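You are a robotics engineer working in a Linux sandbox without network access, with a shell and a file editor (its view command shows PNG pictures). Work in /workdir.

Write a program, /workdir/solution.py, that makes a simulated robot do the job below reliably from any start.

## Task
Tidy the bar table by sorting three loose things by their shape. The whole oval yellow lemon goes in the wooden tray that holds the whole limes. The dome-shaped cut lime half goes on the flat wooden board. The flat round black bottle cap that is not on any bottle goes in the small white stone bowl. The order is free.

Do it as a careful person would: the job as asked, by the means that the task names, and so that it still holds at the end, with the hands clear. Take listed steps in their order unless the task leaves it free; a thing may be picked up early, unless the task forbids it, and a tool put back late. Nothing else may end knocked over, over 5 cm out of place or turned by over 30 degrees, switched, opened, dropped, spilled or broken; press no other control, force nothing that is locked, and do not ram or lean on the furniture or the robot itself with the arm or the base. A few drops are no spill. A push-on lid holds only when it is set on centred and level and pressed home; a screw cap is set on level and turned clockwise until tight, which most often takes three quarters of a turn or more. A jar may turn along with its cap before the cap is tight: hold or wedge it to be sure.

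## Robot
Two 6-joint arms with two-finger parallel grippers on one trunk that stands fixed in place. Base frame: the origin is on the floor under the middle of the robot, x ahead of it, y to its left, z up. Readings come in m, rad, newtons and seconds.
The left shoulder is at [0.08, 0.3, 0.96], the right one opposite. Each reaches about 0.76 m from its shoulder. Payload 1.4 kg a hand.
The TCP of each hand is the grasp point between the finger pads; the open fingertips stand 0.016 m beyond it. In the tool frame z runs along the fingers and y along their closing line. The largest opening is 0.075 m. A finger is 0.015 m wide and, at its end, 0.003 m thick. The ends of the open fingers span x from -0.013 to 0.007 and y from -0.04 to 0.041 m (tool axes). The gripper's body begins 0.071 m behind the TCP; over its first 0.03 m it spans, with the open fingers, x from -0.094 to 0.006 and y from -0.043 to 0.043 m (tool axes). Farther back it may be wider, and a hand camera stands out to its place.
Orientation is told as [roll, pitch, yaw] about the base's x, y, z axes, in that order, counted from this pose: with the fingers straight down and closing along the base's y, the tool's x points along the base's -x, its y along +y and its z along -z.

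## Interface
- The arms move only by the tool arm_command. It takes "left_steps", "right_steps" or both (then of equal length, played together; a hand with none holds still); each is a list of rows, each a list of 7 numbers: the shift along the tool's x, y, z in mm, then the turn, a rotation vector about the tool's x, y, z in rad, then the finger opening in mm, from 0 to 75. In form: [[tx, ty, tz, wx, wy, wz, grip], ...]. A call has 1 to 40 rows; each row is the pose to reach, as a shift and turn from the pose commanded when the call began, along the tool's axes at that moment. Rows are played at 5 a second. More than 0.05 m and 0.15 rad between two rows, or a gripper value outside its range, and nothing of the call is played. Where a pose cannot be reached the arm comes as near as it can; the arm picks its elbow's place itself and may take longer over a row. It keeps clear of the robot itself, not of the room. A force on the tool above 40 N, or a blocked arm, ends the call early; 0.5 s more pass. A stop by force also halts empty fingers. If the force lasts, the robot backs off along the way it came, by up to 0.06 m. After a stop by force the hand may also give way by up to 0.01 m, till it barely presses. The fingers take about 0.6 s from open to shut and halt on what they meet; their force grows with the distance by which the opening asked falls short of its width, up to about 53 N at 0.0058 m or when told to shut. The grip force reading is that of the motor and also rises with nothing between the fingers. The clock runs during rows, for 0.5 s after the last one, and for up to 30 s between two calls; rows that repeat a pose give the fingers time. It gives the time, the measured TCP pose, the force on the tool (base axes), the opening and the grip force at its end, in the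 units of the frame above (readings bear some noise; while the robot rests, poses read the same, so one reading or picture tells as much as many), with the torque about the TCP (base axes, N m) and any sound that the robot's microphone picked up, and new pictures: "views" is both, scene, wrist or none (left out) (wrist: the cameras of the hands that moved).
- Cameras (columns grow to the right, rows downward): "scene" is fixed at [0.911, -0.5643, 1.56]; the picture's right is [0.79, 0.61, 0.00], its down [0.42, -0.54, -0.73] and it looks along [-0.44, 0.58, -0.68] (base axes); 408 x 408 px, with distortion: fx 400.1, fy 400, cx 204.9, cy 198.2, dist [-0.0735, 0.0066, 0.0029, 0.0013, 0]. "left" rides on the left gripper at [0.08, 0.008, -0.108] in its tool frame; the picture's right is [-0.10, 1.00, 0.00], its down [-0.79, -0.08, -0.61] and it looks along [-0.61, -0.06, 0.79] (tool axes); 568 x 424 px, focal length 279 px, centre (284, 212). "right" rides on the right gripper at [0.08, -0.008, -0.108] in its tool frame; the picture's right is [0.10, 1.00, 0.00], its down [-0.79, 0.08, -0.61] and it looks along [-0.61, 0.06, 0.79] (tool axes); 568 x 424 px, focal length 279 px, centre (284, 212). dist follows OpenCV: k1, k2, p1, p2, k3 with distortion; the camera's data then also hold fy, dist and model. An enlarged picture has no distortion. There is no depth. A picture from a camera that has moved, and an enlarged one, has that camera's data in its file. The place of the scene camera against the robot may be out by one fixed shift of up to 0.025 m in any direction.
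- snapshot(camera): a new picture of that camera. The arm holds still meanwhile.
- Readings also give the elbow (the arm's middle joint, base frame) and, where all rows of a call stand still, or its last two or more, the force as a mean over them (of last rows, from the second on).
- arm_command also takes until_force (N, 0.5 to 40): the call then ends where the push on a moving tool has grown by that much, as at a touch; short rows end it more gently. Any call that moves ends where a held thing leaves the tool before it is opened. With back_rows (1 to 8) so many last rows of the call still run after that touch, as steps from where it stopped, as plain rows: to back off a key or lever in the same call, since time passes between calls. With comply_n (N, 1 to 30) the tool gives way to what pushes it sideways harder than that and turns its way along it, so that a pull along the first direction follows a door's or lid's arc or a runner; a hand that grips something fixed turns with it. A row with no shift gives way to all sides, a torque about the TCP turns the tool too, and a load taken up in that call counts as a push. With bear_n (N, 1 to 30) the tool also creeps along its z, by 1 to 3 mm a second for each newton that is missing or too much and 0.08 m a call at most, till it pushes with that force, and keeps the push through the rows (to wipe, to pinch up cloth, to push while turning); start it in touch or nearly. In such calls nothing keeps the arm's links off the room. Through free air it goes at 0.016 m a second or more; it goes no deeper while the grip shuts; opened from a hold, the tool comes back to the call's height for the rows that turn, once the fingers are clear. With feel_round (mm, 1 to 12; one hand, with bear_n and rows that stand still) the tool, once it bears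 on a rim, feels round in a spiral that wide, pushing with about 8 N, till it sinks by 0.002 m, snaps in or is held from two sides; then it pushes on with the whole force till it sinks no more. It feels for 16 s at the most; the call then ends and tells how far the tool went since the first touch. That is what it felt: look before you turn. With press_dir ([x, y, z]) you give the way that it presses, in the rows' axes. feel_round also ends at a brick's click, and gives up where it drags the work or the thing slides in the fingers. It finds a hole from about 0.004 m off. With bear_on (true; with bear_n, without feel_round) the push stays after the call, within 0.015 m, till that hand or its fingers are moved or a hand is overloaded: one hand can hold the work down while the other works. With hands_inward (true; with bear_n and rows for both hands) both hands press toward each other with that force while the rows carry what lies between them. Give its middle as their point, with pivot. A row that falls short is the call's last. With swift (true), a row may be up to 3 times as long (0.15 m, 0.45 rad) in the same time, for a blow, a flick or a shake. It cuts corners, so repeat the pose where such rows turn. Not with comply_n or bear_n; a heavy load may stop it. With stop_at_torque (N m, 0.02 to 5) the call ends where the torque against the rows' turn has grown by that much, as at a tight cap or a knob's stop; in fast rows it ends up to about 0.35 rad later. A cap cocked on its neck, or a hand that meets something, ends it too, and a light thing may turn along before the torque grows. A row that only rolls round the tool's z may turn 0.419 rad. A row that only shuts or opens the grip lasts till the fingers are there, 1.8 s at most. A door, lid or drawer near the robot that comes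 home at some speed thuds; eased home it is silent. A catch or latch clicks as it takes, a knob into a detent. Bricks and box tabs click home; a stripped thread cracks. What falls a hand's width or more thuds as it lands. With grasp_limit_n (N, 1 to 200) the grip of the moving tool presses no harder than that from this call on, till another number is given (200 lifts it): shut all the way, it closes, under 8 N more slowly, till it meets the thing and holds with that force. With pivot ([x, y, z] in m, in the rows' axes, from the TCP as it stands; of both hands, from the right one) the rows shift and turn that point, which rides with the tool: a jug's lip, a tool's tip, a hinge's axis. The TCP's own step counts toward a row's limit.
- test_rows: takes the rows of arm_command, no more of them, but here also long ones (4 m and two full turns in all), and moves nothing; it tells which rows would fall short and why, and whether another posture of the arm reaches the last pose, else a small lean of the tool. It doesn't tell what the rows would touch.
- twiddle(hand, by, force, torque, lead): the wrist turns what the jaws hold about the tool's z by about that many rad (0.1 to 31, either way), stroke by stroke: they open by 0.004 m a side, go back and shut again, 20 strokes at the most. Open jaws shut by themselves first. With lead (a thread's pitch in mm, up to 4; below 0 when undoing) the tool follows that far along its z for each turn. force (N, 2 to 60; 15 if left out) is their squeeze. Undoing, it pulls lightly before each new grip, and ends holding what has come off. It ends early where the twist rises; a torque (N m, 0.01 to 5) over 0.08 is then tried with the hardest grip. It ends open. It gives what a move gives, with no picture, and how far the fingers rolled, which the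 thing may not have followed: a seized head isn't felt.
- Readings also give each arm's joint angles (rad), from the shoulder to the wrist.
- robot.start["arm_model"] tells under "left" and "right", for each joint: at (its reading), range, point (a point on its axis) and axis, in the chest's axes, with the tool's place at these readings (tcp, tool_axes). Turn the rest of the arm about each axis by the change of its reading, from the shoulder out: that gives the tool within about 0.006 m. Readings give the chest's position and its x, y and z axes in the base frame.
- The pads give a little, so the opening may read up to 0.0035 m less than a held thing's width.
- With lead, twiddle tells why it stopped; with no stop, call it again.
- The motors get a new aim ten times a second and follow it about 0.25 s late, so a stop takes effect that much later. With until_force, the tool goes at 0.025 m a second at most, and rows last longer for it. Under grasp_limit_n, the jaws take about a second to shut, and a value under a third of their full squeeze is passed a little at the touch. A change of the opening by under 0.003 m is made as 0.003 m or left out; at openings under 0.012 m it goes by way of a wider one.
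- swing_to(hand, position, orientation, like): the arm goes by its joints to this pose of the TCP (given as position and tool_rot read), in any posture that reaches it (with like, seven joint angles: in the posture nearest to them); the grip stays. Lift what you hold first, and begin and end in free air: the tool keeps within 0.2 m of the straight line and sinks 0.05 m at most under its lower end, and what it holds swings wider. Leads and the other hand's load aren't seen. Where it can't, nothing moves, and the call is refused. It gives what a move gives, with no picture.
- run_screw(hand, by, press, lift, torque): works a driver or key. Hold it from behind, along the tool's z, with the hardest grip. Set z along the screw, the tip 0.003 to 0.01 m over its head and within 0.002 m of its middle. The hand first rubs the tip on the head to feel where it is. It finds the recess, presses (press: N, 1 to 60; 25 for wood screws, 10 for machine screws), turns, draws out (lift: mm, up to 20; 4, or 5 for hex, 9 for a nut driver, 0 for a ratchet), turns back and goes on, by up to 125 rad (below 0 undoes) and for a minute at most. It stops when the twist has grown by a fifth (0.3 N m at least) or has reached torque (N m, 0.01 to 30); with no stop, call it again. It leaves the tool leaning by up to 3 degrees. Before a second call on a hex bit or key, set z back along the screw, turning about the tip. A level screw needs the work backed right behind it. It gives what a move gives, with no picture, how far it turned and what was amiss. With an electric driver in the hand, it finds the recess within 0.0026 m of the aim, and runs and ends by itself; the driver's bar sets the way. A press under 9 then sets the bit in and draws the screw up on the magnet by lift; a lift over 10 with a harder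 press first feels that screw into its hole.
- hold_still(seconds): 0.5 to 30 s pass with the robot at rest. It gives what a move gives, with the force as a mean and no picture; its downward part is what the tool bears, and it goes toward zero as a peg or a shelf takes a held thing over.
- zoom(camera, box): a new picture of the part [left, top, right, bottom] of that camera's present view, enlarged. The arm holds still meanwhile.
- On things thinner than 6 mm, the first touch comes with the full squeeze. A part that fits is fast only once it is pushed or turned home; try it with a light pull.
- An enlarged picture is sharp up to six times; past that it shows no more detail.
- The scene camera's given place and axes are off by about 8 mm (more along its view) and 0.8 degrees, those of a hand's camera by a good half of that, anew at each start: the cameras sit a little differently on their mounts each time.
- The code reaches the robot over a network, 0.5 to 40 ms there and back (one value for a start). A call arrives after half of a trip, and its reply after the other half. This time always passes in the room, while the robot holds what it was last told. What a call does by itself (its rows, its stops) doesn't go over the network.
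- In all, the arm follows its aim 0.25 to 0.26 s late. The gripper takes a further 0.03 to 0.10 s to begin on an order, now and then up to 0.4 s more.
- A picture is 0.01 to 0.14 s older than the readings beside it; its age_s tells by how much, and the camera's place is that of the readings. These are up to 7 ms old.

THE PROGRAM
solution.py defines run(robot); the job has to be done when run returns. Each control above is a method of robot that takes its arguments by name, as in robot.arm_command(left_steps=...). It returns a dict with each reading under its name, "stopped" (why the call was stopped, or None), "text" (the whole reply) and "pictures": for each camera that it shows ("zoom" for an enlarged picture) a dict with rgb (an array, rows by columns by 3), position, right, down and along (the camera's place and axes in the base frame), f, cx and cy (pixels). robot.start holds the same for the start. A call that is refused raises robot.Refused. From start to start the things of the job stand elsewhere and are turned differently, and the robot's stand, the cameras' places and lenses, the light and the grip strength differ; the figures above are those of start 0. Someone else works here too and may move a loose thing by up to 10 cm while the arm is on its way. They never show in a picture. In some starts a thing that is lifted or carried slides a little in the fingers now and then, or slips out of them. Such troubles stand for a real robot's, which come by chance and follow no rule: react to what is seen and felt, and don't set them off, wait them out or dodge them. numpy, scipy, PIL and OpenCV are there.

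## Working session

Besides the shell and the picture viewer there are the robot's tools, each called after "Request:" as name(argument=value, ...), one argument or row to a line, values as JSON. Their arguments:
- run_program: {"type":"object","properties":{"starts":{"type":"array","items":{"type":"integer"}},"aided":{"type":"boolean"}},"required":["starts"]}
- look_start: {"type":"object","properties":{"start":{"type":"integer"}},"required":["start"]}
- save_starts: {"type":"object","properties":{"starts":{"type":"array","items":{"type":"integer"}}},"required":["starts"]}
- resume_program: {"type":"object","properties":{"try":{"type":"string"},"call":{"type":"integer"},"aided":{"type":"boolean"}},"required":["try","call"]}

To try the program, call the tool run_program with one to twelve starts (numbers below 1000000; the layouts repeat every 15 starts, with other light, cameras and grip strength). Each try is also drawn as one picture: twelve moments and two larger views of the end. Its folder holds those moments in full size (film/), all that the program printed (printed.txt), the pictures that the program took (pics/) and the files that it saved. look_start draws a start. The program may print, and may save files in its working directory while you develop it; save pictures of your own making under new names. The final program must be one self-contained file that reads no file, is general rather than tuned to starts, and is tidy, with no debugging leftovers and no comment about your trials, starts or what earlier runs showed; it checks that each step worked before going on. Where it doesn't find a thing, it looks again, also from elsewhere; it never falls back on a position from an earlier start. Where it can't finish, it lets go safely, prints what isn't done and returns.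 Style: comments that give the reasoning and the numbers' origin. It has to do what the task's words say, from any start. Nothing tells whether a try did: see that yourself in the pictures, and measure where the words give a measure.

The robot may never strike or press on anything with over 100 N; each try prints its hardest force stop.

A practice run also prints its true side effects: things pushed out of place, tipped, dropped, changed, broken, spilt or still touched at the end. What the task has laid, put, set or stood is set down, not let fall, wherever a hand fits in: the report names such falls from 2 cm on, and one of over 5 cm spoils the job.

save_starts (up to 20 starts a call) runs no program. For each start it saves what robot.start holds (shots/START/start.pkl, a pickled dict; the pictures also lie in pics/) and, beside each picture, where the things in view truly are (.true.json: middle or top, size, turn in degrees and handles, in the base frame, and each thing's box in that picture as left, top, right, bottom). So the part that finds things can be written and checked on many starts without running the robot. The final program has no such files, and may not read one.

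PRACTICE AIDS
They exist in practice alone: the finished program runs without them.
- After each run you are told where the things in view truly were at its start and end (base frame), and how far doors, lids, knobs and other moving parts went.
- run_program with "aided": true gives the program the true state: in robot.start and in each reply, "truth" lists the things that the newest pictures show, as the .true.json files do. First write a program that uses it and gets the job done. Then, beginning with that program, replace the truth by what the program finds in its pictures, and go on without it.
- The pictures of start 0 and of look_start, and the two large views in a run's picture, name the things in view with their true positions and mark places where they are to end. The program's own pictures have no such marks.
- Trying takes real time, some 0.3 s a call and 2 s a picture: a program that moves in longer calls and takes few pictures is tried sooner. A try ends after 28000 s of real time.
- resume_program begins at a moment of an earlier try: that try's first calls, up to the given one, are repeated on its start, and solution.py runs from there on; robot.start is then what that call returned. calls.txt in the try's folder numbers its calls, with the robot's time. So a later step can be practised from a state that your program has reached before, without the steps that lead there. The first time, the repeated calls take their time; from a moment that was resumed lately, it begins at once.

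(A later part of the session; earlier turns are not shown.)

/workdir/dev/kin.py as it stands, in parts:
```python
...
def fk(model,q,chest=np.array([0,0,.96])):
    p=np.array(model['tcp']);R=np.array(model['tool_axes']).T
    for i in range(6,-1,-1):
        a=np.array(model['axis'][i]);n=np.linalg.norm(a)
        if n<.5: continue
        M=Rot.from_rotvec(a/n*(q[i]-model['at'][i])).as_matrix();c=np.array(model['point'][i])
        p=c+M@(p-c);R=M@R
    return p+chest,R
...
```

View /workdir/dev/v.png

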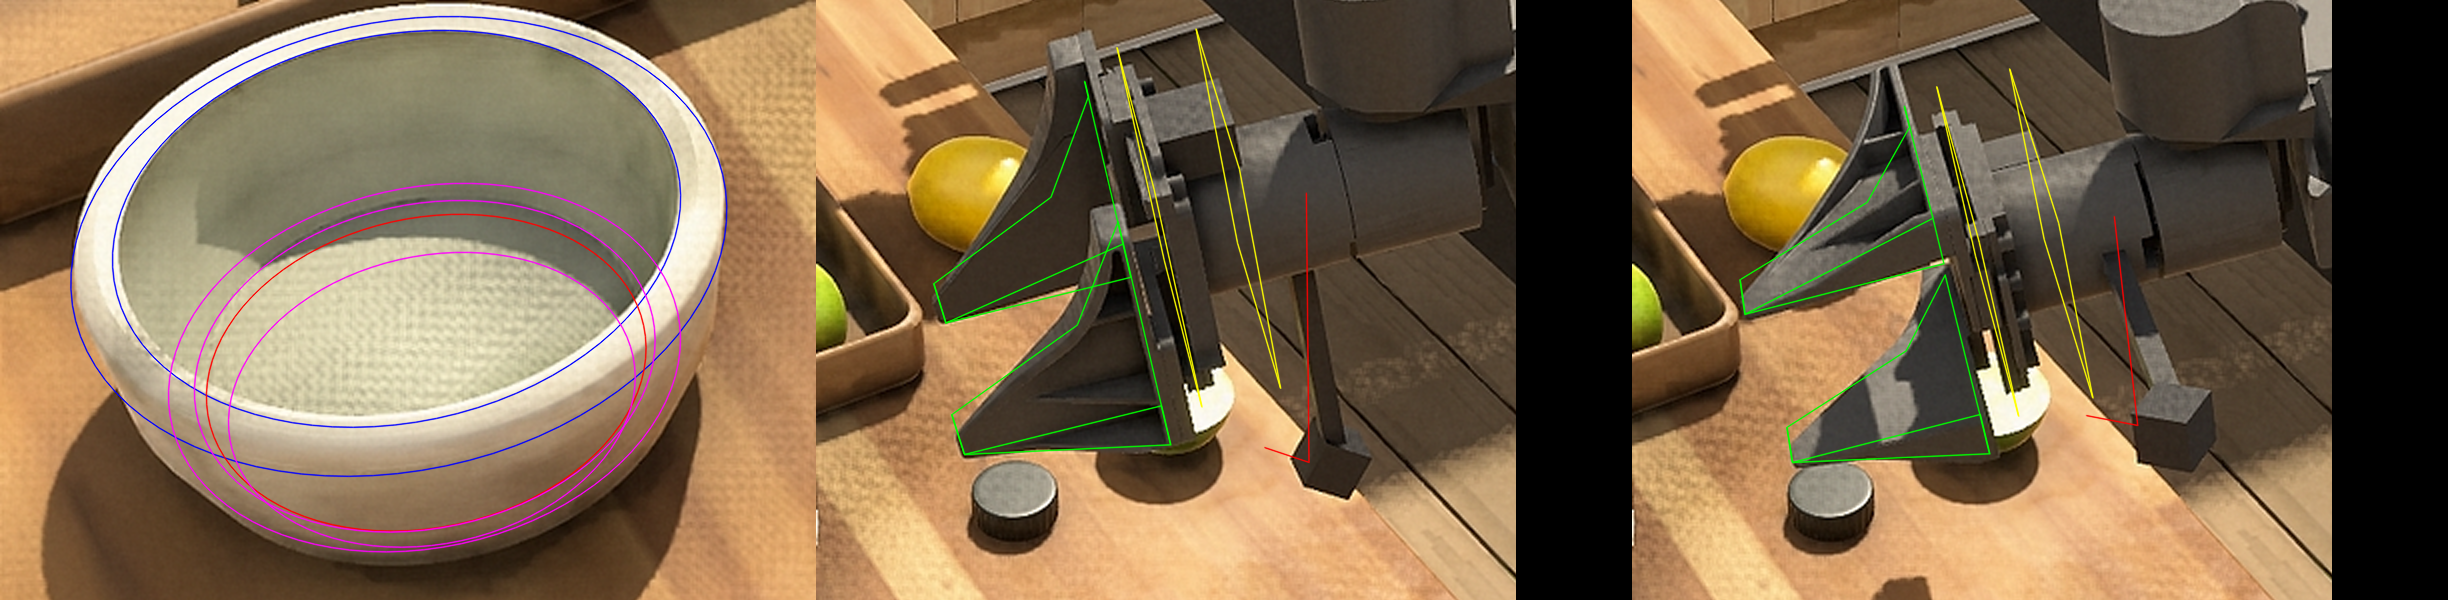

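```bash
cd /workdir; mkdir -p src; cat > src/10_base.py <<'E'
from dataclasses import dataclass, replace

import cv2
import numpy as np
from scipy.spatial.transform import Rotation

# ---------------------------------------------------------------------------
# The things. Lengths in m; they are the things' own measures, not places.
# ---------------------------------------------------------------------------
TABLE = 0.900                                    # height of the bar's top
LEMON = np.array([0.0415, 0.029, 0.028])         # half axes
LIME = np.array([0.029, 0.024, 0.023])
HALF_R, HALF_H = 0.029, 0.026                    # lime half: cut face, depth
CAP_R, CAP_H = 0.019, 0.014
BOWL_R, BOWL_H = 0.0625, 0.049                   # outside
BOWL_RIM_R, BOWL_FLOOR_R, BOWL_FLOOR = 0.053, 0.045, 0.010   # inside
TRAY = np.array([0.120, 0.085])                  # half length and width
TRAY_H, TRAY_FLOOR, TRAY_WALL = 0.035, 0.006, 0.008
BOARD, BOARD_H = np.array([0.150, 0.100]), 0.022
UP = np.array([0.0, 0.0, 1.0])


@dataclass
class Thing:
    """Something on the table: the middle of its bounding box and its turn."""
    kind: str
    at: np.ndarray
    yaw: float = 0.0
    score: float = 0.0       # how well the picture bore it out, 0 to 1


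def turn(axis, angle):
    """Rotation matrices about a base axis; angle may be an array."""
    angle = np.asarray(angle, float)
    vectors = angle.reshape(-1, 1) * np.eye(3)["xyz".index(axis)]
    return Rotation.from_rotvec(vectors).as_matrix().reshape(angle.shape + (3, 3))


def norm(v):
    return np.linalg.norm(v, axis=-1)


# ---------------------------------------------------------------------------
# Kinematics. The link lengths follow from the joint points in arm_model. The
# left arm is the right one's mirror image, so one formula serves both.
# ---------------------------------------------------------------------------
ARM_ROOT = np.array([0.06, -0.30, 0.96])         # first axis, at shoulder height
SHOULDER_OUT, UPPER_ARM, FOREARM, WRIST = 0.02, 0.264, 0.2522, 0.074
TCP_X, TCP_Z = 0.044, 0.1663                     # TCP from the wrist's centre
STRAIGHT = 0.24                                  # elbow reading when stretched
# Joint ranges less 0.06 rad or so, which the servo needs to lead the joint.
# The elbow keeps a bend of 0.25 rad: that costs only 4 mm of reach.
Q_MIN = np.array([-2.0, -1.2, STRAIGHT + 0.25, -1.46, 0.35, -1.98])
Q_MAX = np.array([2.0, 1.9, 2.7, 1.46, 2.8, 1.98])
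FINGERS_DOWN = np.diag([-1.0, 1.0, -1.0])
MIRROR = np.array([1.0, -1.0, 1.0])


def mirrored(side, p, R):
    return (p * MIRROR, R * MIRROR[:, None] * MIRROR) if side == "left" else (p, R)


def forward(side, q):
    """TCP position and axes (columns) for joint angles of shape (..., 6)."""
    az, shoulder, elbow, pitch, lean, roll = np.moveaxis(q, -1, 0)
    fore, hand = shoulder + elbow - STRAIGHT, shoulder + elbow + pitch
    out = SHOULDER_OUT + UPPER_ARM * np.sin(shoulder) + FOREARM * np.sin(fore) + WRIST * np.sin(hand)
    up = UPPER_ARM * np.cos(shoulder) + FOREARM * np.cos(fore) + WRIST * np.cos(hand)
    swing = turn("z", az)
    R = swing @ turn("y", hand) @ turn("x", lean - np.pi / 2) @ turn("z", roll)
    wrist = ARM_ROOT + swing[..., 0] * out[..., None] + UP * up[..., None]
    return mirrored(side, wrist + TCP_X * R[..., 0] + TCP_Z * R[..., 2], R)


def inverse(side, p, R):
    """Joint angles (elbow up), and by how much the pose is beyond reach."""
    p, R = mirrored(side, p, R)
    wrist = p - TCP_X * R[..., 0] - TCP_Z * R[..., 2] - ARM_ROOT
    az = np.arctan2(wrist[..., 1], wrist[..., 0])
    R = turn("z", -az) @ R
    hand = np.arctan2(R[..., 0, 2], R[..., 2, 2]) % (2 * np.pi)
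    lean = np.pi / 2 - np.arcsin(np.clip(R[..., 1, 2], -1, 1))
    roll = np.arctan2(R[..., 1, 0], R[..., 1, 1])
    out = norm(wrist[..., :2]) - SHOULDER_OUT - WRIST * np.sin(hand)
    up = wrist[..., 2] - WRIST * np.cos(hand)
    span = np.hypot(out, up)
    bend = np.arccos(np.clip((span**2 - UPPER_ARM**2 - FOREARM**2) / (2 * UPPER_ARM * FOREARM), -1, 1))
    shoulder = np.arctan2(out, up) - np.arctan2(FOREARM * np.sin(bend), UPPER_ARM + FOREARM * np.cos(bend))
    elbow = bend + STRAIGHT
    q = np.stack([az, shoulder, elbow, hand - shoulder - elbow, lean, roll], -1)
    return q, np.maximum(span - UPPER_ARM - FOREARM, 0)


def shortfall(side, p, R):
    """0 for a pose within the joint ranges, else roughly the miss in m."""
    q, beyond = inverse(side, p, R)
    over = np.maximum(Q_MIN - q, 0) + np.maximum(q - Q_MAX, 0)
    return beyond + over @ np.array([0.2, 0.2, 0.02, 0.2, 0.2, 0.1])


def facing(side, p):
    """The heading in which the arm points when it reaches for p."""
    return np.arctan2(p[..., 1] - (0.3 if side == "left" else -0.3), p[..., 0] - ARM_ROOT[0])


E
cat > src/20_arm.py <<'E'
# ---------------------------------------------------------------------------
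# Moving an arm
# ---------------------------------------------------------------------------
class Trouble(Exception):
    """A step did not work; the job looks again and tries anew."""


# Friction leaves each joint this far (rad) behind its command.
JOINT_LAG = np.array([0.004, 0.013, 0.009, 0.008, 0.005, 0.005])
OPEN = 75.0


class Arm:
    """One arm, servoed on its joint readings.

    Rows count from the commanded pose, which the robot doesn't report, so it
    is tracked here. Each joint acts like a gear with play: it stays put until
    the command is JOINT_LAG ahead. `play` is where in that band the command
    stands, and `bias` is the rest of the miss (sag, model error).
    """

    def __init__(self, robot, side):
        self.robot, self.side, self.grip = robot, side, OPEN
        self.read(robot.start)
        self.resync()

    def read(self, reply):
        self.reply = reply
        self.p = np.array(reply[self.side + "_position"], float)
        self.R = Rotation.from_euler("xyz", reply[self.side + "_tool_rot"]).as_matrix() @ FINGERS_DOWN
        self.width = reply[self.side + "_width"]
        self.q = inverse(self.side, self.p, self.R)[0]

    def resync(self):
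        self.command, self.play, self.bias = self.q.copy(), np.zeros(6), np.zeros(6)

    def send(self, commands, grips=None, **options):
        """Play joint commands as rows; raises Trouble if the call is stopped."""
        p0, R0 = forward(self.side, self.command)
        p, R = forward(self.side, np.array(commands))
        grips = np.broadcast_to(self.grip if grips is None else grips, len(p))
        rows = np.c_[(p - p0) @ R0 * 1000, Rotation.from_matrix(R0.T @ R).as_rotvec(), grips]
        self.read(self.robot.arm_command(**{self.side + "_steps": rows.tolist()}, **options))
        self.grip = float(grips[-1])
        if self.reply["stopped"]:
            self.resync()
            raise Trouble(f"{self.side} arm stopped: {self.reply['stopped']}")
        for command in commands:
            self.play = np.clip(self.play + command - self.command, -JOINT_LAG, JOINT_LAG)
            self.command = command
        self.bias = self.q - (self.command - self.play)

    def follow(self, path, step=0.02):
        """Go through joint poses, in rows of at most `step` m and 5 * step rad."""
        path = np.vstack([self.q, path])
        p, R = forward(self.side, path)
        turned = Rotation.from_matrix(R[:-1].transpose(0, 2, 1) @ R[1:]).magnitude()
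        along = np.r_[0, np.cumsum(np.maximum(norm(np.diff(p, axis=0)), turned / 5) + 1e-9)]
        # Ease in and out, so that neither the soft arm nor its load is jolted.
        count = int(np.ceil(along[-1] / step * 1.25))
        even = np.arange(1, count + 1) / count
        stations = along[-1] * (even - 0.25 * np.sin(2 * np.pi * even) / (2 * np.pi))
        poses = np.stack([np.interp(stations, along, joint) for joint in path.T], -1)
        for first in range(0, count, 40):
            q, play, commands = self.q, self.play, []
            for pose in poses[first:first + 40]:
                # A joint that has to move gets the lead that friction takes.
                share = np.clip(np.abs(pose - q) / 0.002, 0, 1)
                play = play + share * (0.8 * JOINT_LAG * np.sign(pose - q) - play)
                command = pose - self.bias + play
                command[2] = max(command[2], STRAIGHT + 0.08)
                commands.append(command)
                q = pose
            self.send(commands)

    def line(self, p, R, step=0.01):
        """Move the TCP straight to a pose."""
        share = np.linspace(0, 1, 9)[1:, None]
        twist = Rotation.from_matrix(self.R.T @ R).as_rotvec()
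        path, _ = inverse(self.side, self.p + share * (p - self.p),
                          self.R @ Rotation.from_rotvec(share * twist).as_matrix())
        self.follow(path, step)

    def settle(self, p, R, within=0.0015):
        """Take up what is left of the miss at a pose."""
        for _ in range(3):
            if norm(self.p - p) < within:
                return
            self.follow([inverse(self.side, p, R)[0]], 0.01)

    def set_grip(self, grip, rows=1, **options):
        self.send([self.command] * rows, np.linspace(self.width * 1000, grip, rows + 1)[1:].clip(0, OPEN), **options)


E
cat > src/30_plan.py <<'E'
# ---------------------------------------------------------------------------
# Clearance: the hand as a cloud of points, the things as distance functions
# ---------------------------------------------------------------------------
def hand_points(side, width):
    """Points on the hand's surface in the tool frame, at a finger opening."""
    points = []
    # A finger is a wedge: 3 mm thick at its tip and 21 mm at its root, with a
    # straight edge at x = 0.007 and a curved one that runs out to the rail.
    for z in np.linspace(0.016, -0.062, 13):
        back = np.interp(z, [-0.062, -0.05, -0.035, -0.005, 0.016], [-0.094, -0.06, -0.042, -0.024, -0.013])
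        outer = width / 2 + np.interp(z, [-0.057, 0.016], [0.021, 0.003])
        points += [(x, sign * y, z) for x in np.linspace(0.007, back, 3)
                   for y in (width / 2, outer) for sign in (-1, 1)]
    for z in (-0.071, -0.09):                                    # rail
        points += [(x, y, z) for x in (0.006, -0.094) for y in np.linspace(-0.043, 0.043, 7)]
        points += [(x, y, z) for x in (-0.02, -0.044, -0.07) for y in (-0.043, 0.043)]
    points += [(-TCP_X + 0.03 * np.cos(a), 0.03 * np.sin(a), z)  # motors
               for a in np.arange(8) * np.pi / 4 for z in (-0.11, -0.14, -0.17)]
    # The camera is a 2 cm cube on a stalk; it hangs lowest when the hand tilts.
    axes = np.array([[-0.10, 1.0, 0.0], [-0.79, -0.08, -0.61], [-0.61, -0.06, 0.79]])
    cube = np.array([0.08, 0.008, -0.108]) - 0.011 * axes[2]
    camera = [cube + 0.01 * (np.array(corner) - 1) @ axes for corner in np.ndindex(3, 3, 3)
              if corner.count(1) != 1]
    camera += list(np.linspace([0.0, 0.0, -0.125], cube, 6))
    return np.vstack([points, np.array(camera) * (1 if side == "left" else MIRROR)])


def ring(radius, z, count=24):
    a = np.arange(count) * 2 * np.pi / count
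    return np.c_[radius * np.cos(a), radius * np.sin(a), np.full(count, z)]


def surface(kind, count=24):
    """Points on a loose thing, about its middle."""
    if kind == "cap":
        return np.vstack([ring(CAP_R, z, count) for z in (-CAP_H / 2, CAP_H / 2)])
    if kind == "half":      # it rests on its dome, the cut face up
        return np.vstack([ring(HALF_R * np.cos(a), HALF_H * (0.5 - np.sin(a)), count)
                          for a in np.linspace(0, np.pi / 2, count // 4 + 1)])
    ball = np.vstack([ring(np.cos(a), np.sin(a), count) for a in np.linspace(-1, 1, count // 2 + 1) * np.pi / 2])
    return ball * (LEMON if kind == "lemon" else LIME)


def rectangle(xy, half, corner=0.012):
    """Signed distance to a rectangle with rounded corners."""
    d = np.abs(xy) - half + corner
    return norm(np.maximum(d, 0)) + np.minimum(d.max(-1), 0) - corner


def prism(beside, above):
    return np.hypot(np.maximum(beside, 0), np.maximum(above, 0)) + np.minimum(np.maximum(beside, above), 0)


def distance(points, things):
    """Signed distance from points to the table and the things on it."""
    height = points[..., 2] - TABLE
    nearest = height
    for thing in things:
        local = (points - thing.at) @ turn("z", thing.yaw)
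        if thing.kind in ("lemon", "lime"):
            axes = LEMON if thing.kind == "lemon" else LIME
            k = norm(local / axes)
            d = k * (k - 1) / (norm(local / axes**2) + 1e-9)
        elif thing.kind == "board":
            d = prism(rectangle(local[..., :2], BOARD), height - BOARD_H)
        elif thing.kind == "tray":
            out = rectangle(local[..., :2], TRAY)
            d = np.minimum(prism(np.maximum(out, -out - TRAY_WALL), height - TRAY_H),
                           prism(out, height - TRAY_FLOOR))
        elif thing.kind == "bowl":
            r = norm(local[..., :2])
            inner = np.interp(height, [BOWL_FLOOR, BOWL_H - 0.015], [BOWL_FLOOR_R, BOWL_RIM_R])
            d = np.minimum(prism(np.maximum(r - BOWL_R, inner - r), height - BOWL_H),
                           prism(r - BOWL_R, height - BOWL_FLOOR))
        else:
            radius, tall = (CAP_R, CAP_H) if thing.kind == "cap" else (HALF_R, HALF_H)
            d = prism(norm(local[..., :2]) - radius, local[..., 2] - tall / 2)
        nearest = np.minimum(nearest, d)
    return nearest


def placed(points, p, R):
    """Tool-frame points (n, 3) at poses (..., 3), (..., 3, 3)."""
    return p[..., None, :] + points @ np.swapaxes(R, -1, -2)


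def hand_room(side, width, p, R, things):
    """Clearance of the hand, less what a 3 degree error of its tilt would take."""
    points = hand_points(side, width)
    return (distance(placed(points, p, R), things) - 0.05 * norm(points)).min(-1)


def minimise(cost, low, high, rounds=9, count=500):
    """Cross-entropy search in a box; returns the best point and its cost."""
    rng = np.random.default_rng(0)
    low, high = np.array(low, float), np.array(high, float)
    x = rng.uniform(low, high, (4 * count, len(low)))
    for _ in range(rounds):
        costs = cost(x)
        best = x[np.argsort(costs)[:30]]
        # New points stray from the best by the differences between them.
        a, b, c = (best[rng.integers(0, n, count)] for n in (10, 30, 30))
        x = np.vstack([best, a + 0.7 * (b - c) + rng.normal(0, 0.003, a.shape) * (high - low)]).clip(low, high)
    return best[0], costs.min()


def lack(value, wanted):
    return np.maximum(wanted - value, 0)


# ---------------------------------------------------------------------------
# Planning
# ---------------------------------------------------------------------------
STAND_OFF = 0.06     # the fingertips then clear the lemon, the tallest thing


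def plan_route(arm, goal, things, load=None):
    """A joint path to `goal` that clears everything by 2.5 cm on the way.

    The arm gains height by raising its shoulder alone: that is in reach from
    any pose, and it lifts the hand nearly straight up.
    """
    points = hand_points(arm.side, arm.width)
    if load is not None:
        points = np.vstack([points, load])
    path = np.linspace(arm.q, goal, 25)
    lifts = np.linspace(0, 0.4, 41)
    shoulder = np.eye(6)[1]
    p, R = forward(arm.side, path[:, None] - lifts[:, None] * shoulder)
    room = distance(placed(points, p, R), things).min(-1)
    need = np.where(room < 0.025, lifts + lifts[1], 0).max(1)
    need = np.max(need - 0.012 * np.maximum(np.abs(np.arange(25)[:, None] - np.arange(25)) - 1, 0), axis=1)
    return np.vstack([path - need[:, None] * shoulder, goal])


def plan_grasp(side, thing, things, tilt=0.0):
    """The best grasp of a thing for one arm: (cost, TCP position, axes).

    `tilt` is the forward tilt that would suit the later setting down.
    """
    def pose(x):
        heading, pitch, lean = x.T
        R = turn("z", heading + facing(side, thing.at)) @ turn("x", lean) @ turn("y", -pitch) @ FINGERS_DOWN
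        if thing.kind == "lemon":    # by its waist
            return thing.at + 0.003 * UP - 0.002 * R[..., 2] + 0.003 * R[..., 0], R
        if thing.kind == "half":     # by the rim of the cut face, its widest part
            return thing.at + (HALF_H / 2 - 0.002) * UP + 0.004 * R[..., 0], R
        # The cap: the fingertips' middle at its middle, their low corner 3 mm above the table.
        p = thing.at - 0.010 * R[..., 2] + 0.002 * R[..., 0]
        tips = placed(np.array([[0.007, 0, 0.016], [-0.013, 0, 0.016]]), p, R)
        return p + (TABLE + 0.003 - tips[..., 2].min(-1))[:, None] * UP, R

    def cost(x):
        p, R = pose(x)
        back = p - STAND_OFF * R[..., 2]
        total = 100 * (shortfall(side, p, R) + shortfall(side, back, R))
        # Some reach in reserve, for what the hand's camera will correct.
        total += 10 * shortfall(side, p + 0.012 * turn("z", facing(side, p))[..., 0], R)
        total += 100 * lack(hand_room(side, 0.075, p, R, []), 0.001)
        for at in (p, (p + back) / 2):
            room = hand_room(side, 0.075, at + 0.0 * UP, R, things) if False else None
        hand = hand_points(side, 0.075)
        for at in (p, (p + back) / 2):
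            cloud = placed(hand, at, R)
            near = np.where(distance(cloud, things) < cloud[..., 2] - TABLE, distance(cloud, things), 1)
            room = (near - 0.05 * norm(hand)).min(-1)
            total += 50 * lack(room, 0.002) + 5 * lack(room, 0.010)
        if thing.kind == "lemon":
            askew = R[..., 1] @ turn("z", thing.yaw)[:, 0]
            return total + 8 * askew**2 + 1.0 * x[:, 2]**2 + 0.3 * x[:, 1]**2 + 0.004 * x[:, 0]**2
        return total + 10 * x[:, 2]**2 + 0.5 * (x[:, 1] - tilt)**2 + 0.05 * x[:, 0]**2

    x, best = minimise(cost, [-2.0, -0.5, -0.5], [2.0, 1.0, 0.5], rounds=6, count=200)
    p, R = pose(x[None])
    return best, p[0], R[0]


def plan_release(side, kind, hold, width, target, things):
    """Where to let go of a held thing: (cost, TCP position, axes, fall).

    `hold` is the thing's (middle, axes) in the tool frame. The search trades
    the height of the release against room for the hand: far out the hand must
    tilt, which brings the camera down, unless the wrist rolls it aside.
    """
    body = hold[0] + surface(kind, 12) @ hold[1].T
    floor = TABLE + {"tray": TRAY_FLOOR, "bowl": BOWL_FLOOR, "board": BOARD_H}[target.kind]
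    span = {"tray": TRAY, "board": BOARD, "bowl": np.full(2, BOWL_RIM_R)}[target.kind]
    frame = turn("z", target.yaw)
    opened = min(width + 0.016, 0.075)

    def pose(x):
        spot = target.at[:2] + x[:, :2] @ frame[:2, :2].T
        R = (turn("z", facing(side, spot) + x[:, 3]) @ turn("y", -x[:, 4])
             @ FINGERS_DOWN @ turn("z", x[:, 5]))
        lowest = (R[:, 2] @ body.T).min(-1)
        return np.c_[spot - (R @ hold[0])[:, :2], floor + x[:, 2] - lowest], R

    def cost(x):
        p, R = pose(x)
        total = 100 * shortfall(side, p, R) + 12 * x[:, 2]
        room = np.minimum(hand_room(side, width, p, R, things), hand_room(side, opened, p, R, things))
        room = np.minimum(room, hand_room(side, opened, p - 0.025 * R[..., 2], R, things))
        total += 60 * lack(room, 0.002) + 4 * lack(room, 0.008)
        total += 0.02 * x[:, 3]**2 + 0.01 * x[:, 5]**2 + 0.02 * x[:, 4]**2
        level = (R @ hold[1])[:, 2]
        if kind == "lemon":
            # Its widest section must pass down between the limes and the walls.
            cloud = placed(body, p, R)
            cloud[..., 2] = TABLE + LIME[2] + TRAY_FLOOR
            beside = distance(cloud, things).min(-1)
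            inside = -rectangle(x[:, :2], TRAY) - TRAY_WALL - LEMON[1]
            return (total + 60 * lack(beside, 0.003) + 10 * lack(beside, 0.010) + 60 * lack(inside, 0)
                    + 0.1 * level[:, 0]**2)
        if kind == "cap":
            inside = BOWL_RIM_R - CAP_R - norm(x[:, :2])
            room = distance(placed(body, p, R), things).min(-1)
            return (total + 60 * lack(inside, 0.003) + 6 * lack(inside, 0.012)
                    + 60 * lack(room, np.minimum(x[:, 2], 0.003)) + 0.6 * (1 - level[:, 2]))
        inside = -rectangle(x[:, :2], BOARD) - HALF_R
        return total + 60 * lack(inside, 0.02) + 6 * lack(inside, 0.055) + 4 * (1 - level[:, 2])

    x, best = minimise(cost, [*-span, 0.001, -0.9, -0.2, -1.95], [*span, 0.06, 0.9, 1.35, 1.95], rounds=14, count=300)
    p, R = pose(x[None])
    return best, p[0], R[0], x[2], np.degrees(x[3:]), x[:2]


E
cat > dev/util.py <<'E'
import json,pickle,sys,time,glob,os
NAMES={'lemon':'lemon','wooden fruit tray':'tray','lime half':'half','wooden board':'board','whiskey cap':'cap','white mortar':'bowl','lime':'lime'}
def true_things(tr):
    if isinstance(tr,dict): tr=tr['things']
    return [Thing(NAMES[t['name']],np.array(t['centre'],float),np.radians(t['yaw'])) for t in tr if t['name'] in NAMES]
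def layout(i): return true_things(json.load(open(f'/workdir/shots/{i%15}/pics/000_scene.true.json')))
E
cat > dev/t1.py <<'E'
for f in ('src/10_base.py','src/20_arm.py','src/30_plan.py','dev/util.py'): exec(open(f).read())
np.set_printoptions(precision=3,suppress=True)
q=np.array([.3,.5,1.,.7,1.2,.8])
import dev.kin as K
s=pickle.load(open('shots/18/start.pkl','rb'))
for side in('left','right'):
    p,R=K.fk(s['arm_model'][side],np.insert(q,2,0));print(inverse(side,p,R),forward(side,q)[0]-p,np.abs(forward(side,q)[1]-R).max())
for i in range(15):
    W=layout(i);g={t.kind:t for t in W}
    for k,tg,tilt in(('lemon','tray',0),('half','board',.4),('cap','bowl',.7)):
        t0=time.time()
        W=[t for t in W if t.kind!=k]
        side='right' if k=='lemon' else 'left' if k=='half' or g['bowl'].at[1]>0 else 'right'
        c,p,R=plan_grasp(side,g[k],W,tilt)
        hold=(R.T@(g[k].at-p),R.T@turn('z',g[k].yaw))
        r=plan_release(side,k,hold,.038 if k=='cap' else .058,g[tg],W)
        print(i,k,side[0],'grasp %.2f tilt %.0f lean %.0f'%(c,np.degrees(np.arccos(-R[2,2])),np.degrees(np.arcsin(R[2,1]))),'| rel %.2f gap %.0f'%(r[0],r[3]*1000),np.round(r[4]),np.round(r[5]*1000),'z %.3f'%(r[1]+r[2]@hold[0])[2],'%.1fs'%(time.time()-t0))
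E
PYTHONPATH=. python3 dev/t1.py
```

```text
Traceback (most recent call last):
  File "/workdir/dev/t1.py", line 1, in <module>
    for f in ('src/10_base.py','src/20_arm.py','src/30_plan.py','dev/util.py'): exec(open(f).read())
                                                                                ~~~~^^^^^^^^^^^^^^^^
  File "<string>", line 3, in <module>
ModuleNotFoundError: No module named 'cv2'
```

```bash
cd /workdir; echo $PYTHONPATH; sed -i 's/^import dev.kin as K/sys.path.insert(0,"dev");import kin as K/' dev/t1.py; python3 dev/t1.py
```

```text
(array([0.3, 0.5, 1. , 0.7, 1.2, 0.8]), np.float64(0.0)) [-0. -0. -0.] 0.00010892723072553068
(array([0.3  , 0.5  , 0.999, 0.701, 1.2  , 0.8  ]), np.float64(0.0)) [-0.  0. -0.] 0.00018766442588369348
0 lemon r grasp 0.02 tilt 12 lean -3 | rel 0.24 gap 13 [  7.  65. -33.] [ 71. -18.] z 0.953 4.2s
0 half l grasp 0.00 tilt 24 lean -0 | rel 0.09 gap 1 [-1. 33.  0.] [64. 16.] z 0.936 3.4s
0 cap r grasp 0.02 tilt 41 lean -0 | rel 0.34 gap 21 [ 0. 64.  6.] [-5. -7.] z 0.945 3.2s
1 lemon r grasp 0.03 tilt 10 lean 8 | rel 0.07 gap 1 [  5.  51. -22.] [ 66. -25.] z 0.941 3.7s
1 half l grasp 0.00 tilt 23 lean -0 | rel 0.05 gap 1 [ 4. 28.  0.] [35. 16.] z 0.936 3.3s
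1 cap l grasp 0.02 tilt 40 lean 0 | rel 0.15 gap 9 [ 5. 52.  3.] [ 1. 15.] z 0.929 3.3s
2 lemon r grasp 0.03 tilt 16 lean 3 | rel 0.01 gap 1 [-0. 14.  7.] [62. -3.] z 0.935 4.1s
2 half l grasp 0.00 tilt 23 lean -0 | rel 0.11 gap 1 [-2. 34.  0.] [-66.  14.] z 0.936 3.6s
2 cap l grasp 0.02 tilt 40 lean -0 | rel 0.41 gap 26 [ 4. 64. -2.] [17. -9.] z 0.950 3.4s
3 lemon r grasp 0.02 tilt 7 lean 5 | rel 0.17 gap 6 [26. 60. -0.] [ 70. -26.] z 0.950 4.1s
3 half l grasp 0.00 tilt 23 lean -0 | rel 0.03 gap 1 [ 1. 23.  0.] [-36.   7.] z 0.936 3.4s
3 cap l grasp 0.02 tilt 40 lean -0 | rel 0.16 gap 7 [ 7. 59. -2.] [-11. -18.] z 0.930 3.4s
4 lemon r grasp 0.02 tilt 12 lean -5 | rel 0.28 gap 17 [  9.  63. -27.] [ 64. -23.] z 0.957 4.1s
4 half l grasp 0.00 tilt 23 lean -0 | rel 0.11 gap 1 [ 0. 34. -1.] [-66.  16.] z 0.936 3.3s
4 cap l grasp 0.02 tilt 40 lean -0 | rel 0.43 gap 26 [10. 66. -2.] [20. -7.] z 0.951 3.2s
5 lemon r grasp 0.02 tilt 8 lean 4 | rel 0.04 gap 1 [-1. 25. 27.] [61. -5.] z 0.938 4.0s
5 half l grasp 0.00 tilt 23 lean -0 | rel 0.07 gap 1 [-2. 30. -0.] [66. 16.] z 0.936 3.5s
5 cap r grasp 0.02 tilt 39 lean -0 | rel 0.22 gap 12 [ 3. 59.  1.] [-9. -6.] z 0.935 3.1s
6 lemon r grasp 0.02 tilt 15 lean -2 | rel 0.07 gap 1 [ 11.  52. -16.] [ 67. -22.] z 0.939 3.8s
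6 half l grasp 0.00 tilt 23 lean -0 | rel 0.03 gap 1 [-1. 23.  0.] [-24.  13.] z 0.936 3.3s
6 cap l grasp 0.02 tilt 40 lean 0 | rel 0.33 gap 19 [ 2. 64. -5.] [ 5. -6.] z 0.943 3.2s
7 lemon r grasp 0.02 tilt 15 lean -1 | rel 0.04 gap 1 [-10.  39.  14.] [63.  3.] z 0.937 4.1s
7 half l grasp 0.00 tilt 23 lean -0 | rel 0.10 gap 1 [-2. 33. -2.] [-66.   9.] z 0.936 3.5s
7 cap l grasp 0.02 tilt 39 lean 0 | rel 0.21 gap 10 [ 4. 60. -0.] [-14.   6.] z 0.933 3.3s
8 lemon r grasp 0.00 tilt 3 lean 1 | rel 0.12 gap 3 [33. 57. -5.] [ 63. -19.] z 0.946 4.0s
8 half l grasp 0.00 tilt 27 lean -0 | rel 0.03 gap 1 [-1. 27.  0.] [ 23. -10.] z 0.936 3.1s
8 cap r grasp 0.02 tilt 40 lean 0 | rel 0.28 gap 16 [-8. 61.  1.] [-5.  3.] z 0.940 3.3s
9 lemon r grasp 0.05 tilt 19 lean 7 | rel 0.28 gap 16 [  2.  65. -35.] [ 65. -30.] z 0.956 3.9s
9 half l grasp 0.00 tilt 23 lean -0 | rel 0.11 gap 1 [-1. 34.  0.] [ 66. -13.] z 0.936 3.3s
9 cap r grasp 0.02 tilt 41 lean -0 | rel 0.45 gap 27 [-4. 68.  0.] [21.  8.] z 0.952 3.2s
10 lemon r grasp 0.00 tilt 1 lean -0 | rel 0.13 gap 6 [ 16.  48. -22.] [ 66. -24.] z 0.946 4.1s
10 half l grasp 0.00 tilt 23 lean 0 | rel 0.03 gap 1 [ 0. 23. -0.] [6. 4.] z 0.936 3.1s
10 cap r grasp 0.02 tilt 40 lean 0 | rel 0.04 gap 1 [-0. 43. -0.] [-19.  -0.] z 0.919 2.9s
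11 lemon r grasp 0.01 tilt 3 lean -3 | rel 0.13 gap 2 [27. 61. -5.] [ 63. -18.] z 0.946 3.5s
11 half l grasp 0.00 tilt 23 lean 0 | rel 0.03 gap 1 [-1. 22.  0.] [-43.   5.] z 0.936 3.0s
11 cap l grasp 0.02 tilt 39 lean 0 | rel 0.24 gap 12 [-1. 62.  2.] [ -2. -12.] z 0.936 2.8s
12 lemon r grasp 0.01 tilt 1 lean -0 | rel 0.05 gap 1 [ -2.  36. -11.] [59.  3.] z 0.939 3.6s
12 half l grasp 0.00 tilt 23 lean 0 | rel 0.03 gap 1 [ 0. 22. -0.] [58. -1.] z 0.936 3.0s
12 cap r grasp 0.02 tilt 40 lean -0 | rel 0.30 gap 17 [-3. 64.  0.] [-1. -0.] z 0.941 2.9s
13 lemon r grasp 0.00 tilt 1 lean -0 | rel 0.05 gap 1 [-5. 38. 18.] [ 64. -12.] z 0.939 3.5s
13 half l grasp 0.00 tilt 23 lean -0 | rel 0.04 gap 1 [ 0. 26.  0.] [-65.  -6.] z 0.936 2.9s
13 cap l grasp 0.02 tilt 41 lean -0 | rel 0.24 gap 15 [ 5. 59.  2.] [-5. 18.] z 0.938 3.0s
14 lemon r grasp 0.02 tilt 7 lean -6 | rel 0.08 gap 1 [ 10.  52. -18.] [ 67. -23.] z 0.942 3.8s
14 half l grasp 0.00 tilt 23 lean 0 | rel 0.03 gap 1 [-1. 23. -0.] [29.  2.] z 0.936 3.2s
14 cap l grasp 0.02 tilt 39 lean -0 | rel 0.33 gap 20 [-4. 64. -5.] [-3. -9.] z 0.944 3.1s
```

```bash
cd /workdir; df -h . | tail -1; python3 - <<'E'
s=open('src/30_plan.py').read()
s=s.replace('''        for at in (p, (p + back) / 2):
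            room = hand_room(side, 0.075, at + 0.0 * UP, R, things) if False else None
''','')
open('src/30_plan.py','w').write(s)
E
cat > dev/proxy.py <<'E'
import pickle as _pk
class _Proxy:
    "records every call with its reply"
    def __init__(s,r):
        s.r=r;s.start=r.start;s.Refused=r.Refused;s.log=[];s.tag='';s._add('start',{},r.start)
    def _add(s,n,kw,rep):
        d={k:v for k,v in rep.items() if k not in('pictures','text')}
        d['pictures']={c:{**{k:v for k,v in p.items() if k!='rgb'},'png':cv2.imencode('.png',p['rgb'])[1]} for c,p in rep.get('pictures',{}).items()}
        s.log.append((n,s.tag,{k:v for k,v in kw.items() if 'steps' not in k},d))
    def __getattr__(s,n):
        def f(**kw):
            rep=getattr(s.r,n)(**kw);s._add(n,kw,rep);return rep
        return f
_run=run
def run(robot):
    p=_Proxy(robot)
    try: _run(p)
    finally: _pk.dump(p.log,open('log.pkl','wb'))
E
cat > dev/aided.py <<'E'
NAMES={'lemon':'lemon','wooden fruit tray':'tray','lime half':'half','wooden board':'board','whiskey cap':'cap','white mortar':'bowl','lime':'lime'}
def true_things(tr):
    if isinstance(tr,dict): tr=tr['things']
    return [Thing(NAMES[t['name']],np.array(t['centre'],float),np.radians(t['yaw'])) for t in tr if t['name'] in NAMES]
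PARK=np.array([-1.2,-0.1,1.85,1.3,np.pi/2,0])
def run(robot):
    np.set_printoptions(precision=3,suppress=True)
    arms={s:Arm(robot,s) for s in('left','right')}
    def tiles(tag):
        robot.tag=tag
        for x in(0,196):
            for y in(0,196): robot.zoom(camera='scene',box=[x,y,x+212,y+212])
        return true_things(robot.snapshot(camera='scene')['truth'])
    def look(a,tag,p=None):
        robot.tag=tag;r=robot.snapshot(camera=a.side)
        if p is not None: print('  ',tag,'miss',np.round((a.p-p)*1000,1),'bias',np.round(a.bias*1000),'w',a.width,a.reply[a.side+'_force'])
        return true_things(r['truth'])
    for a in arms.values():
        a.line(a.p+[-0.01,0,0.11],a.R,0.03);a.follow([PARK],0.04)
    W=tiles('survey')
    for k,tg,tilt in(('lemon','tray',0),('half','board',.45),('cap','bowl',.7)):
        if k!='lemon': robot.tag='scene';W=true_things(robot.snapshot(camera='scene')['truth'])
        g={t.kind:t for t in W}
        O=[t for t in W if t.kind!=k]
        side='right' if k=='lemon' else 'left' if k=='half' or g['bowl'].at[1]>0 else 'right'
        a=arms[side];th=g[k]
        try:
            for n in range(3):
                c,p,R=plan_grasp(side,th,O,tilt)
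                print(k,side,c,p)
                a.follow(plan_route(a,inverse(side,p-STAND_OFF*R[:,2],R)[0],O+[th]),0.03)
                now=[t for t in look(a,k+' far',p-STAND_OFF*R[:,2]) if t.kind==k]
                if not now: robot.tag='scene';now=[t for t in true_things(robot.snapshot(camera='scene')['truth']) if t.kind==k]
                if norm(now[0].at-th.at)<0.003: break
                print('MOVED',th.at,now[0].at);th=now[0]
            a.line(p-0.025*R[:,2],R);a.settle(p-0.025*R[:,2],R);look(a,k+' near',p-0.025*R[:,2])
            a.line(p,R,0.006);print('  first',np.round((a.p-p)*1000,1));a.settle(p,R);look(a,k+' at',p)
            a.set_grip(0,grasp_limit_n=15);now=[t for t in look(a,k+' shut',p) if t.kind==k] or [th]
            print('  pushed',now[0].at-th.at,a.reply[side+'_gripper_force'])
            hold=(a.R.T@(now[0].at-a.p),a.R.T@turn('z',now[0].yaw))
            r=plan_release(side,k,hold,a.width,g[tg],O);p,R=r[1:3];print('  release',r[0],r[3:],p+R@hold[0])
            load=hold[0]+surface(k,12)@hold[1].T
            path=plan_route(a,inverse(side,p,R)[0],O,load)
            a.follow(path[:2],0.01);look(a,k+' lifted',a.p)
            a.follow(path[2:16],0.015);look(a,k+' mid',a.p)
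            a.follow(path[16:-1],0.015);now=[t for t in look(a,k+' over',a.p) if t.kind==k]
            if now: print('  true-read',np.round((now[0].at-a.p-a.R@hold[0])*1000,1))
            a.follow(path[-1:],0.006);print('  first',np.round((a.p-p)*1000,1));a.settle(p,R);now=[t for t in look(a,k+' down',p) if t.kind==k]
            if now: print('  true-read',np.round((now[0].at-a.p-a.R@hold[0])*1000,1),now[0].at)
            a.set_grip(min(a.width*1000+16,75),4);look(a,k+' open',p)
            a.line(a.p-0.04*a.R[:,2],a.R,0.008);now=[t for t in look(a,k+' back',a.p) if t.kind==k]
            if now: print('  lies',now[0].at);O=O+now
        except Trouble as e: print('TROUBLE',e)
        a.grip=OPEN
        a.follow(plan_route(a,PARK,O),0.035)
    tiles('end')
E
cat > dev/build.sh <<'E'
#!/bin/bash
cd /workdir; cat "$@" > solution.py
E
chmod +x dev/build.sh; dev/build.sh src/10_base.py src/20_arm.py src/30_plan.py dev/aided.py dev/proxy.py
```

```text
/dev/vda        252G  1.5G   80G   2% /
```

Request:
run_program(
  starts=[0],
  aided=true,
)

```text
start 0: the program ran to its end; ended at 127 s after 101 calls; force stops 0; side effects: none; picture: runs/005_start0/film.png
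truly, at the start (base frame, m): lemon middle [0.508, -0.197, 0.928], turned 44.0 degrees; wooden fruit tray middle [0.7, -0.18, 0.917], turned 0.0 degrees; lime half middle [0.505, -0.003, 0.913], turned 86.0 degrees; wooden board middle [0.672, 0.275, 0.911], turned 101.0 degrees; whiskey cap middle [0.59, 0.005, 0.907], turned -70.0 degrees; white mortar middle [0.72, 0.0, 0.925], turned -90.0 degrees; lime middle [0.629, -0.213, 0.929], turned -82.0 degrees; lime middle [0.631, -0.138, 0.929], turned -92.0 degrees; lime middle [0.699, -0.215, 0.929], turned -82.0 degrees; lime middle [0.701, -0.14, 0.929], turned -92.0 degrees; tongs middle [0.795, -0.415, 0.915], turned -86.0 degrees
truly, at the end (base frame, m): lemon middle [0.619, -0.192, 0.943], turned 21.0 degrees; wooden fruit tray middle [0.676, -0.189, 0.917], turned -4.0 degrees; lime half middle [0.643, 0.327, 0.935], turned 125.0 degrees; wooden board middle [0.672, 0.275, 0.911], turned 101.0 degrees; whiskey cap middle [0.723, -0.007, 0.919], turned -111.0 degrees; white mortar middle [0.719, -0.002, 0.925], turned -91.0 degrees
] w 0.0749 [-10.4, 7.5, -5.5]
   half near miss [ 0.6 -1.  -0.1] bias [ 2.  8. -0. -6. -2.  0.] w 0.0749 [-0.8, 0.3, 0.9]
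  first [-0.5  1.7  4.3]
   half at miss [0.9 0.2 2.2] bias [  1.   1. -11.   0.  -0.   1.] w 0.0749 [5.2, -3.6, 6.0]
   half shut miss [1.  0.5 1.9] bias [ -1.   2. -11.   1.  -2.   2.] w 0.0538 [0.7, 0.3, 2.3]
  pushed [0.006 0.004 0.   ] 13.1
  release 0.056906879296623594 (np.float64(0.001), array([-2.829, 32.612, -0.392]), array([0.064, 0.016])) [0.644 0.335 0.936]
   half lifted miss [0. 0. 0.] bias [  2.  16. -22.  23.   2.  -1.] w 0.0533 [-10.4, 6.6, -3.9]
   half mid miss [0. 0. 0.] bias [  1.  13. -19.  17.  -3.  -6.] w 0.0533 [8.5, -1.9, 2.2]
   half over miss [0. 0. 0.] bias [ 2.  1. -6. 10. -2. -5.] w 0.0533 [-13.9, -1.3, -4.1]
  true-read [-2.3 -8.4 -4. ]
  first [1.4 0.4 2.5]
   half down miss [-0.9  0.3  0.9] bias [  2. -20.   0. -12.   0.  -4.] w 0.0533 [-11.3, -0.1, -0.6]
  true-read [-2.1 -9.3 -0.8] [0.641 0.326 0.936]
   half open miss [-0.4 -0.8  2.9] bias [  3. -23.  -1. -13.  -2.  -4.] w 0.0571 [0.1, -0.5, 0.1]
   half back miss [0. 0. 0.] bias [  -2. -112.  239. -154.   -4.   -5.] w 0.0691 [7.3, -1.2, 2.6]
  lies [0.643 0.327 0.935]
cap right 0.02077169857915651 [0.583 0.001 0.92 ]
   cap far miss [2.2 2.2 0.3] bias [  1.   4. -11.  -2.   5.   7.] w 0.0749 [-0.2, -0.6, 1.3]
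   cap near miss [-0.8 -0.1  0.9] bias [ 1. -9. 17. -6.  6.  4.] w 0.0749 [-5.7, -4.0, -2.2]
  first [-0.3 -0.4  1.9]
   cap at miss [-0.1 -0.1  0.2] bias [-0. -6. 10.  3.  4. -2.] w 0.0749 [-1.7, -1.5, 3.0]
   cap shut miss [ 0.3  1.3 -0. ] bias [ 1. -4.  8. -0.  4.  6.] w 0.037 [0.3, 0.4, 1.6]
  pushed [ 0.001 -0.001  0.   ] 14.8
  release 0.3164965559830555 (np.float64(0.018255817811700655), array([-4.786, 64.517, -1.005]), array([ 0.004, -0.002])) [ 0.718 -0.004  0.942]
   cap lifted miss [0. 0. 0.] bias [-2. -0.  4.  2.  1.  3.] w 0.037 [0.3, -0.1, -1.7]
   cap mid miss [0. 0. 0.] bias [-2. -4.  4. -2. -5.  2.] w 0.037 [-12.2, -5.6, -3.2]
   cap over miss [0. 0. 0.] bias [  1.   4. -14.   4.  -2.   3.] w 0.037 [-10.4, -4.3, -2.7]
  true-read [-1.6  4.  -1.4]
  first [-0.4 -0.9 -2.5]
   cap down miss [ 0.6 -0.6 -0.8] bias [  1.  -6.  10. -17.  -0.  -2.] w 0.037 [13.9, 6.7, 0.6]
  true-read [-1.9  3.4 -2.3] [ 0.717 -0.001  0.939]
   cap open miss [1.  1.4 0.4] bias [  4.  -3.   5. -22.   3.  -1.] w 0.0528 [4.6, 3.1, 0.9]
   cap back miss [0. 0. 0.] bias [  0.   5.  -1. -21.  -1.   3.] w 0.0528 [11.3, 4.3, 2.3]
  lies [ 0.723 -0.006  0.919]
```

```bash
cd /workdir; head -24 runs/005_start0/printed.txt
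```

```text
lemon right 0.015085604212922401 [ 0.506 -0.199  0.932]
   lemon far miss [-0.2  0.3 -1.9] bias [  2.   7. -13.  11.  -2.  -1.] w 0.0749 [-0.8, 0.3, -0.8]
   lemon near miss [-2.8 -1.6 -0.4] bias [-3. -3. 11.  4. -4. -2.] w 0.0749 [-2.4, 0.2, -1.6]
  first [ 2.   0.2 -0.8]
   lemon at miss [ 0.4 -0.3 -0.5] bias [ 1.  0.  1.  3.  7. -4.] w 0.0749 [6.6, 0.6, 0.8]
   lemon shut miss [ 0.2  0.1 -1.6] bias [ 2. -1.  7. -3.  6. -7.] w 0.055 [1.9, 0.4, -0.3]
  pushed [ 0.001 -0.001  0.   ] 9.7
  release 0.03263340161710323 (np.float64(0.001), array([ 0.924, 33.145, 13.24 ]), array([-0.061, -0.018])) [ 0.639 -0.198  0.937]
   lemon lifted miss [0. 0. 0.] bias [-0. 11.  3. -1.  4.  0.] w 0.055 [-4.3, -1.2, -2.5]
   lemon mid miss [0. 0. 0.] bias [1. 8. 6. 0. 3. 1.] w 0.0538 [-5.4, -1.3, -3.0]
   lemon over miss [0. 0. 0.] bias [  0.   7.  18. -13.   4.  -2.] w 0.054 [10.0, 3.0, 4.0]
  true-read [ 0.9  2.8 -2.1]
  first [ 7.5  2.3 15.4]
   lemon down miss [-2.2  0.6  4.4] bias [  2. -19.  -1. -54.  -6.   4.] w 0.0523 [3.8, 0.4, 1.5]
  true-read [0.8 1.  3.6] [ 0.638 -0.196  0.945]
   lemon open miss [-3.9 -2.6  2.2] bias [ -0. -25.  17. -56.   3.   3.] w 0.0682 [-1.2, 0.5, 0.7]
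   lemon back miss [0. 0. 0.] bias [ 0.  8. -8. -9.  6. -2.] w 0.0682 [9.4, 1.6, 1.5]
  lies [ 0.621 -0.196  0.944]
half left 5.848268935275911e-06 [ 0.502 -0.001  0.922]
   half far miss [ 0.5 -1.4 -4. ] bias [  2.  -3.   9. -15.  -7.  13.] w 0.0749 [-10.4, 7.5, -5.5]
   half near miss [ 0.6 -1.  -0.1] bias [ 2.  8. -0. -6. -2.  0.] w 0.0749 [-0.8, 0.3, 0.9]
  first [-0.5  1.7  4.3]
   half at miss [0.9 0.2 2.2] bias [  1.   1. -11.   0.  -0.   1.] w 0.0749 [5.2, -3.6, 6.0]
   half shut miss [1.  0.5 1.9] bias [ -1.   2. -11.   1.  -2.   2.] w 0.0538 [0.7, 0.3, 2.3]
```

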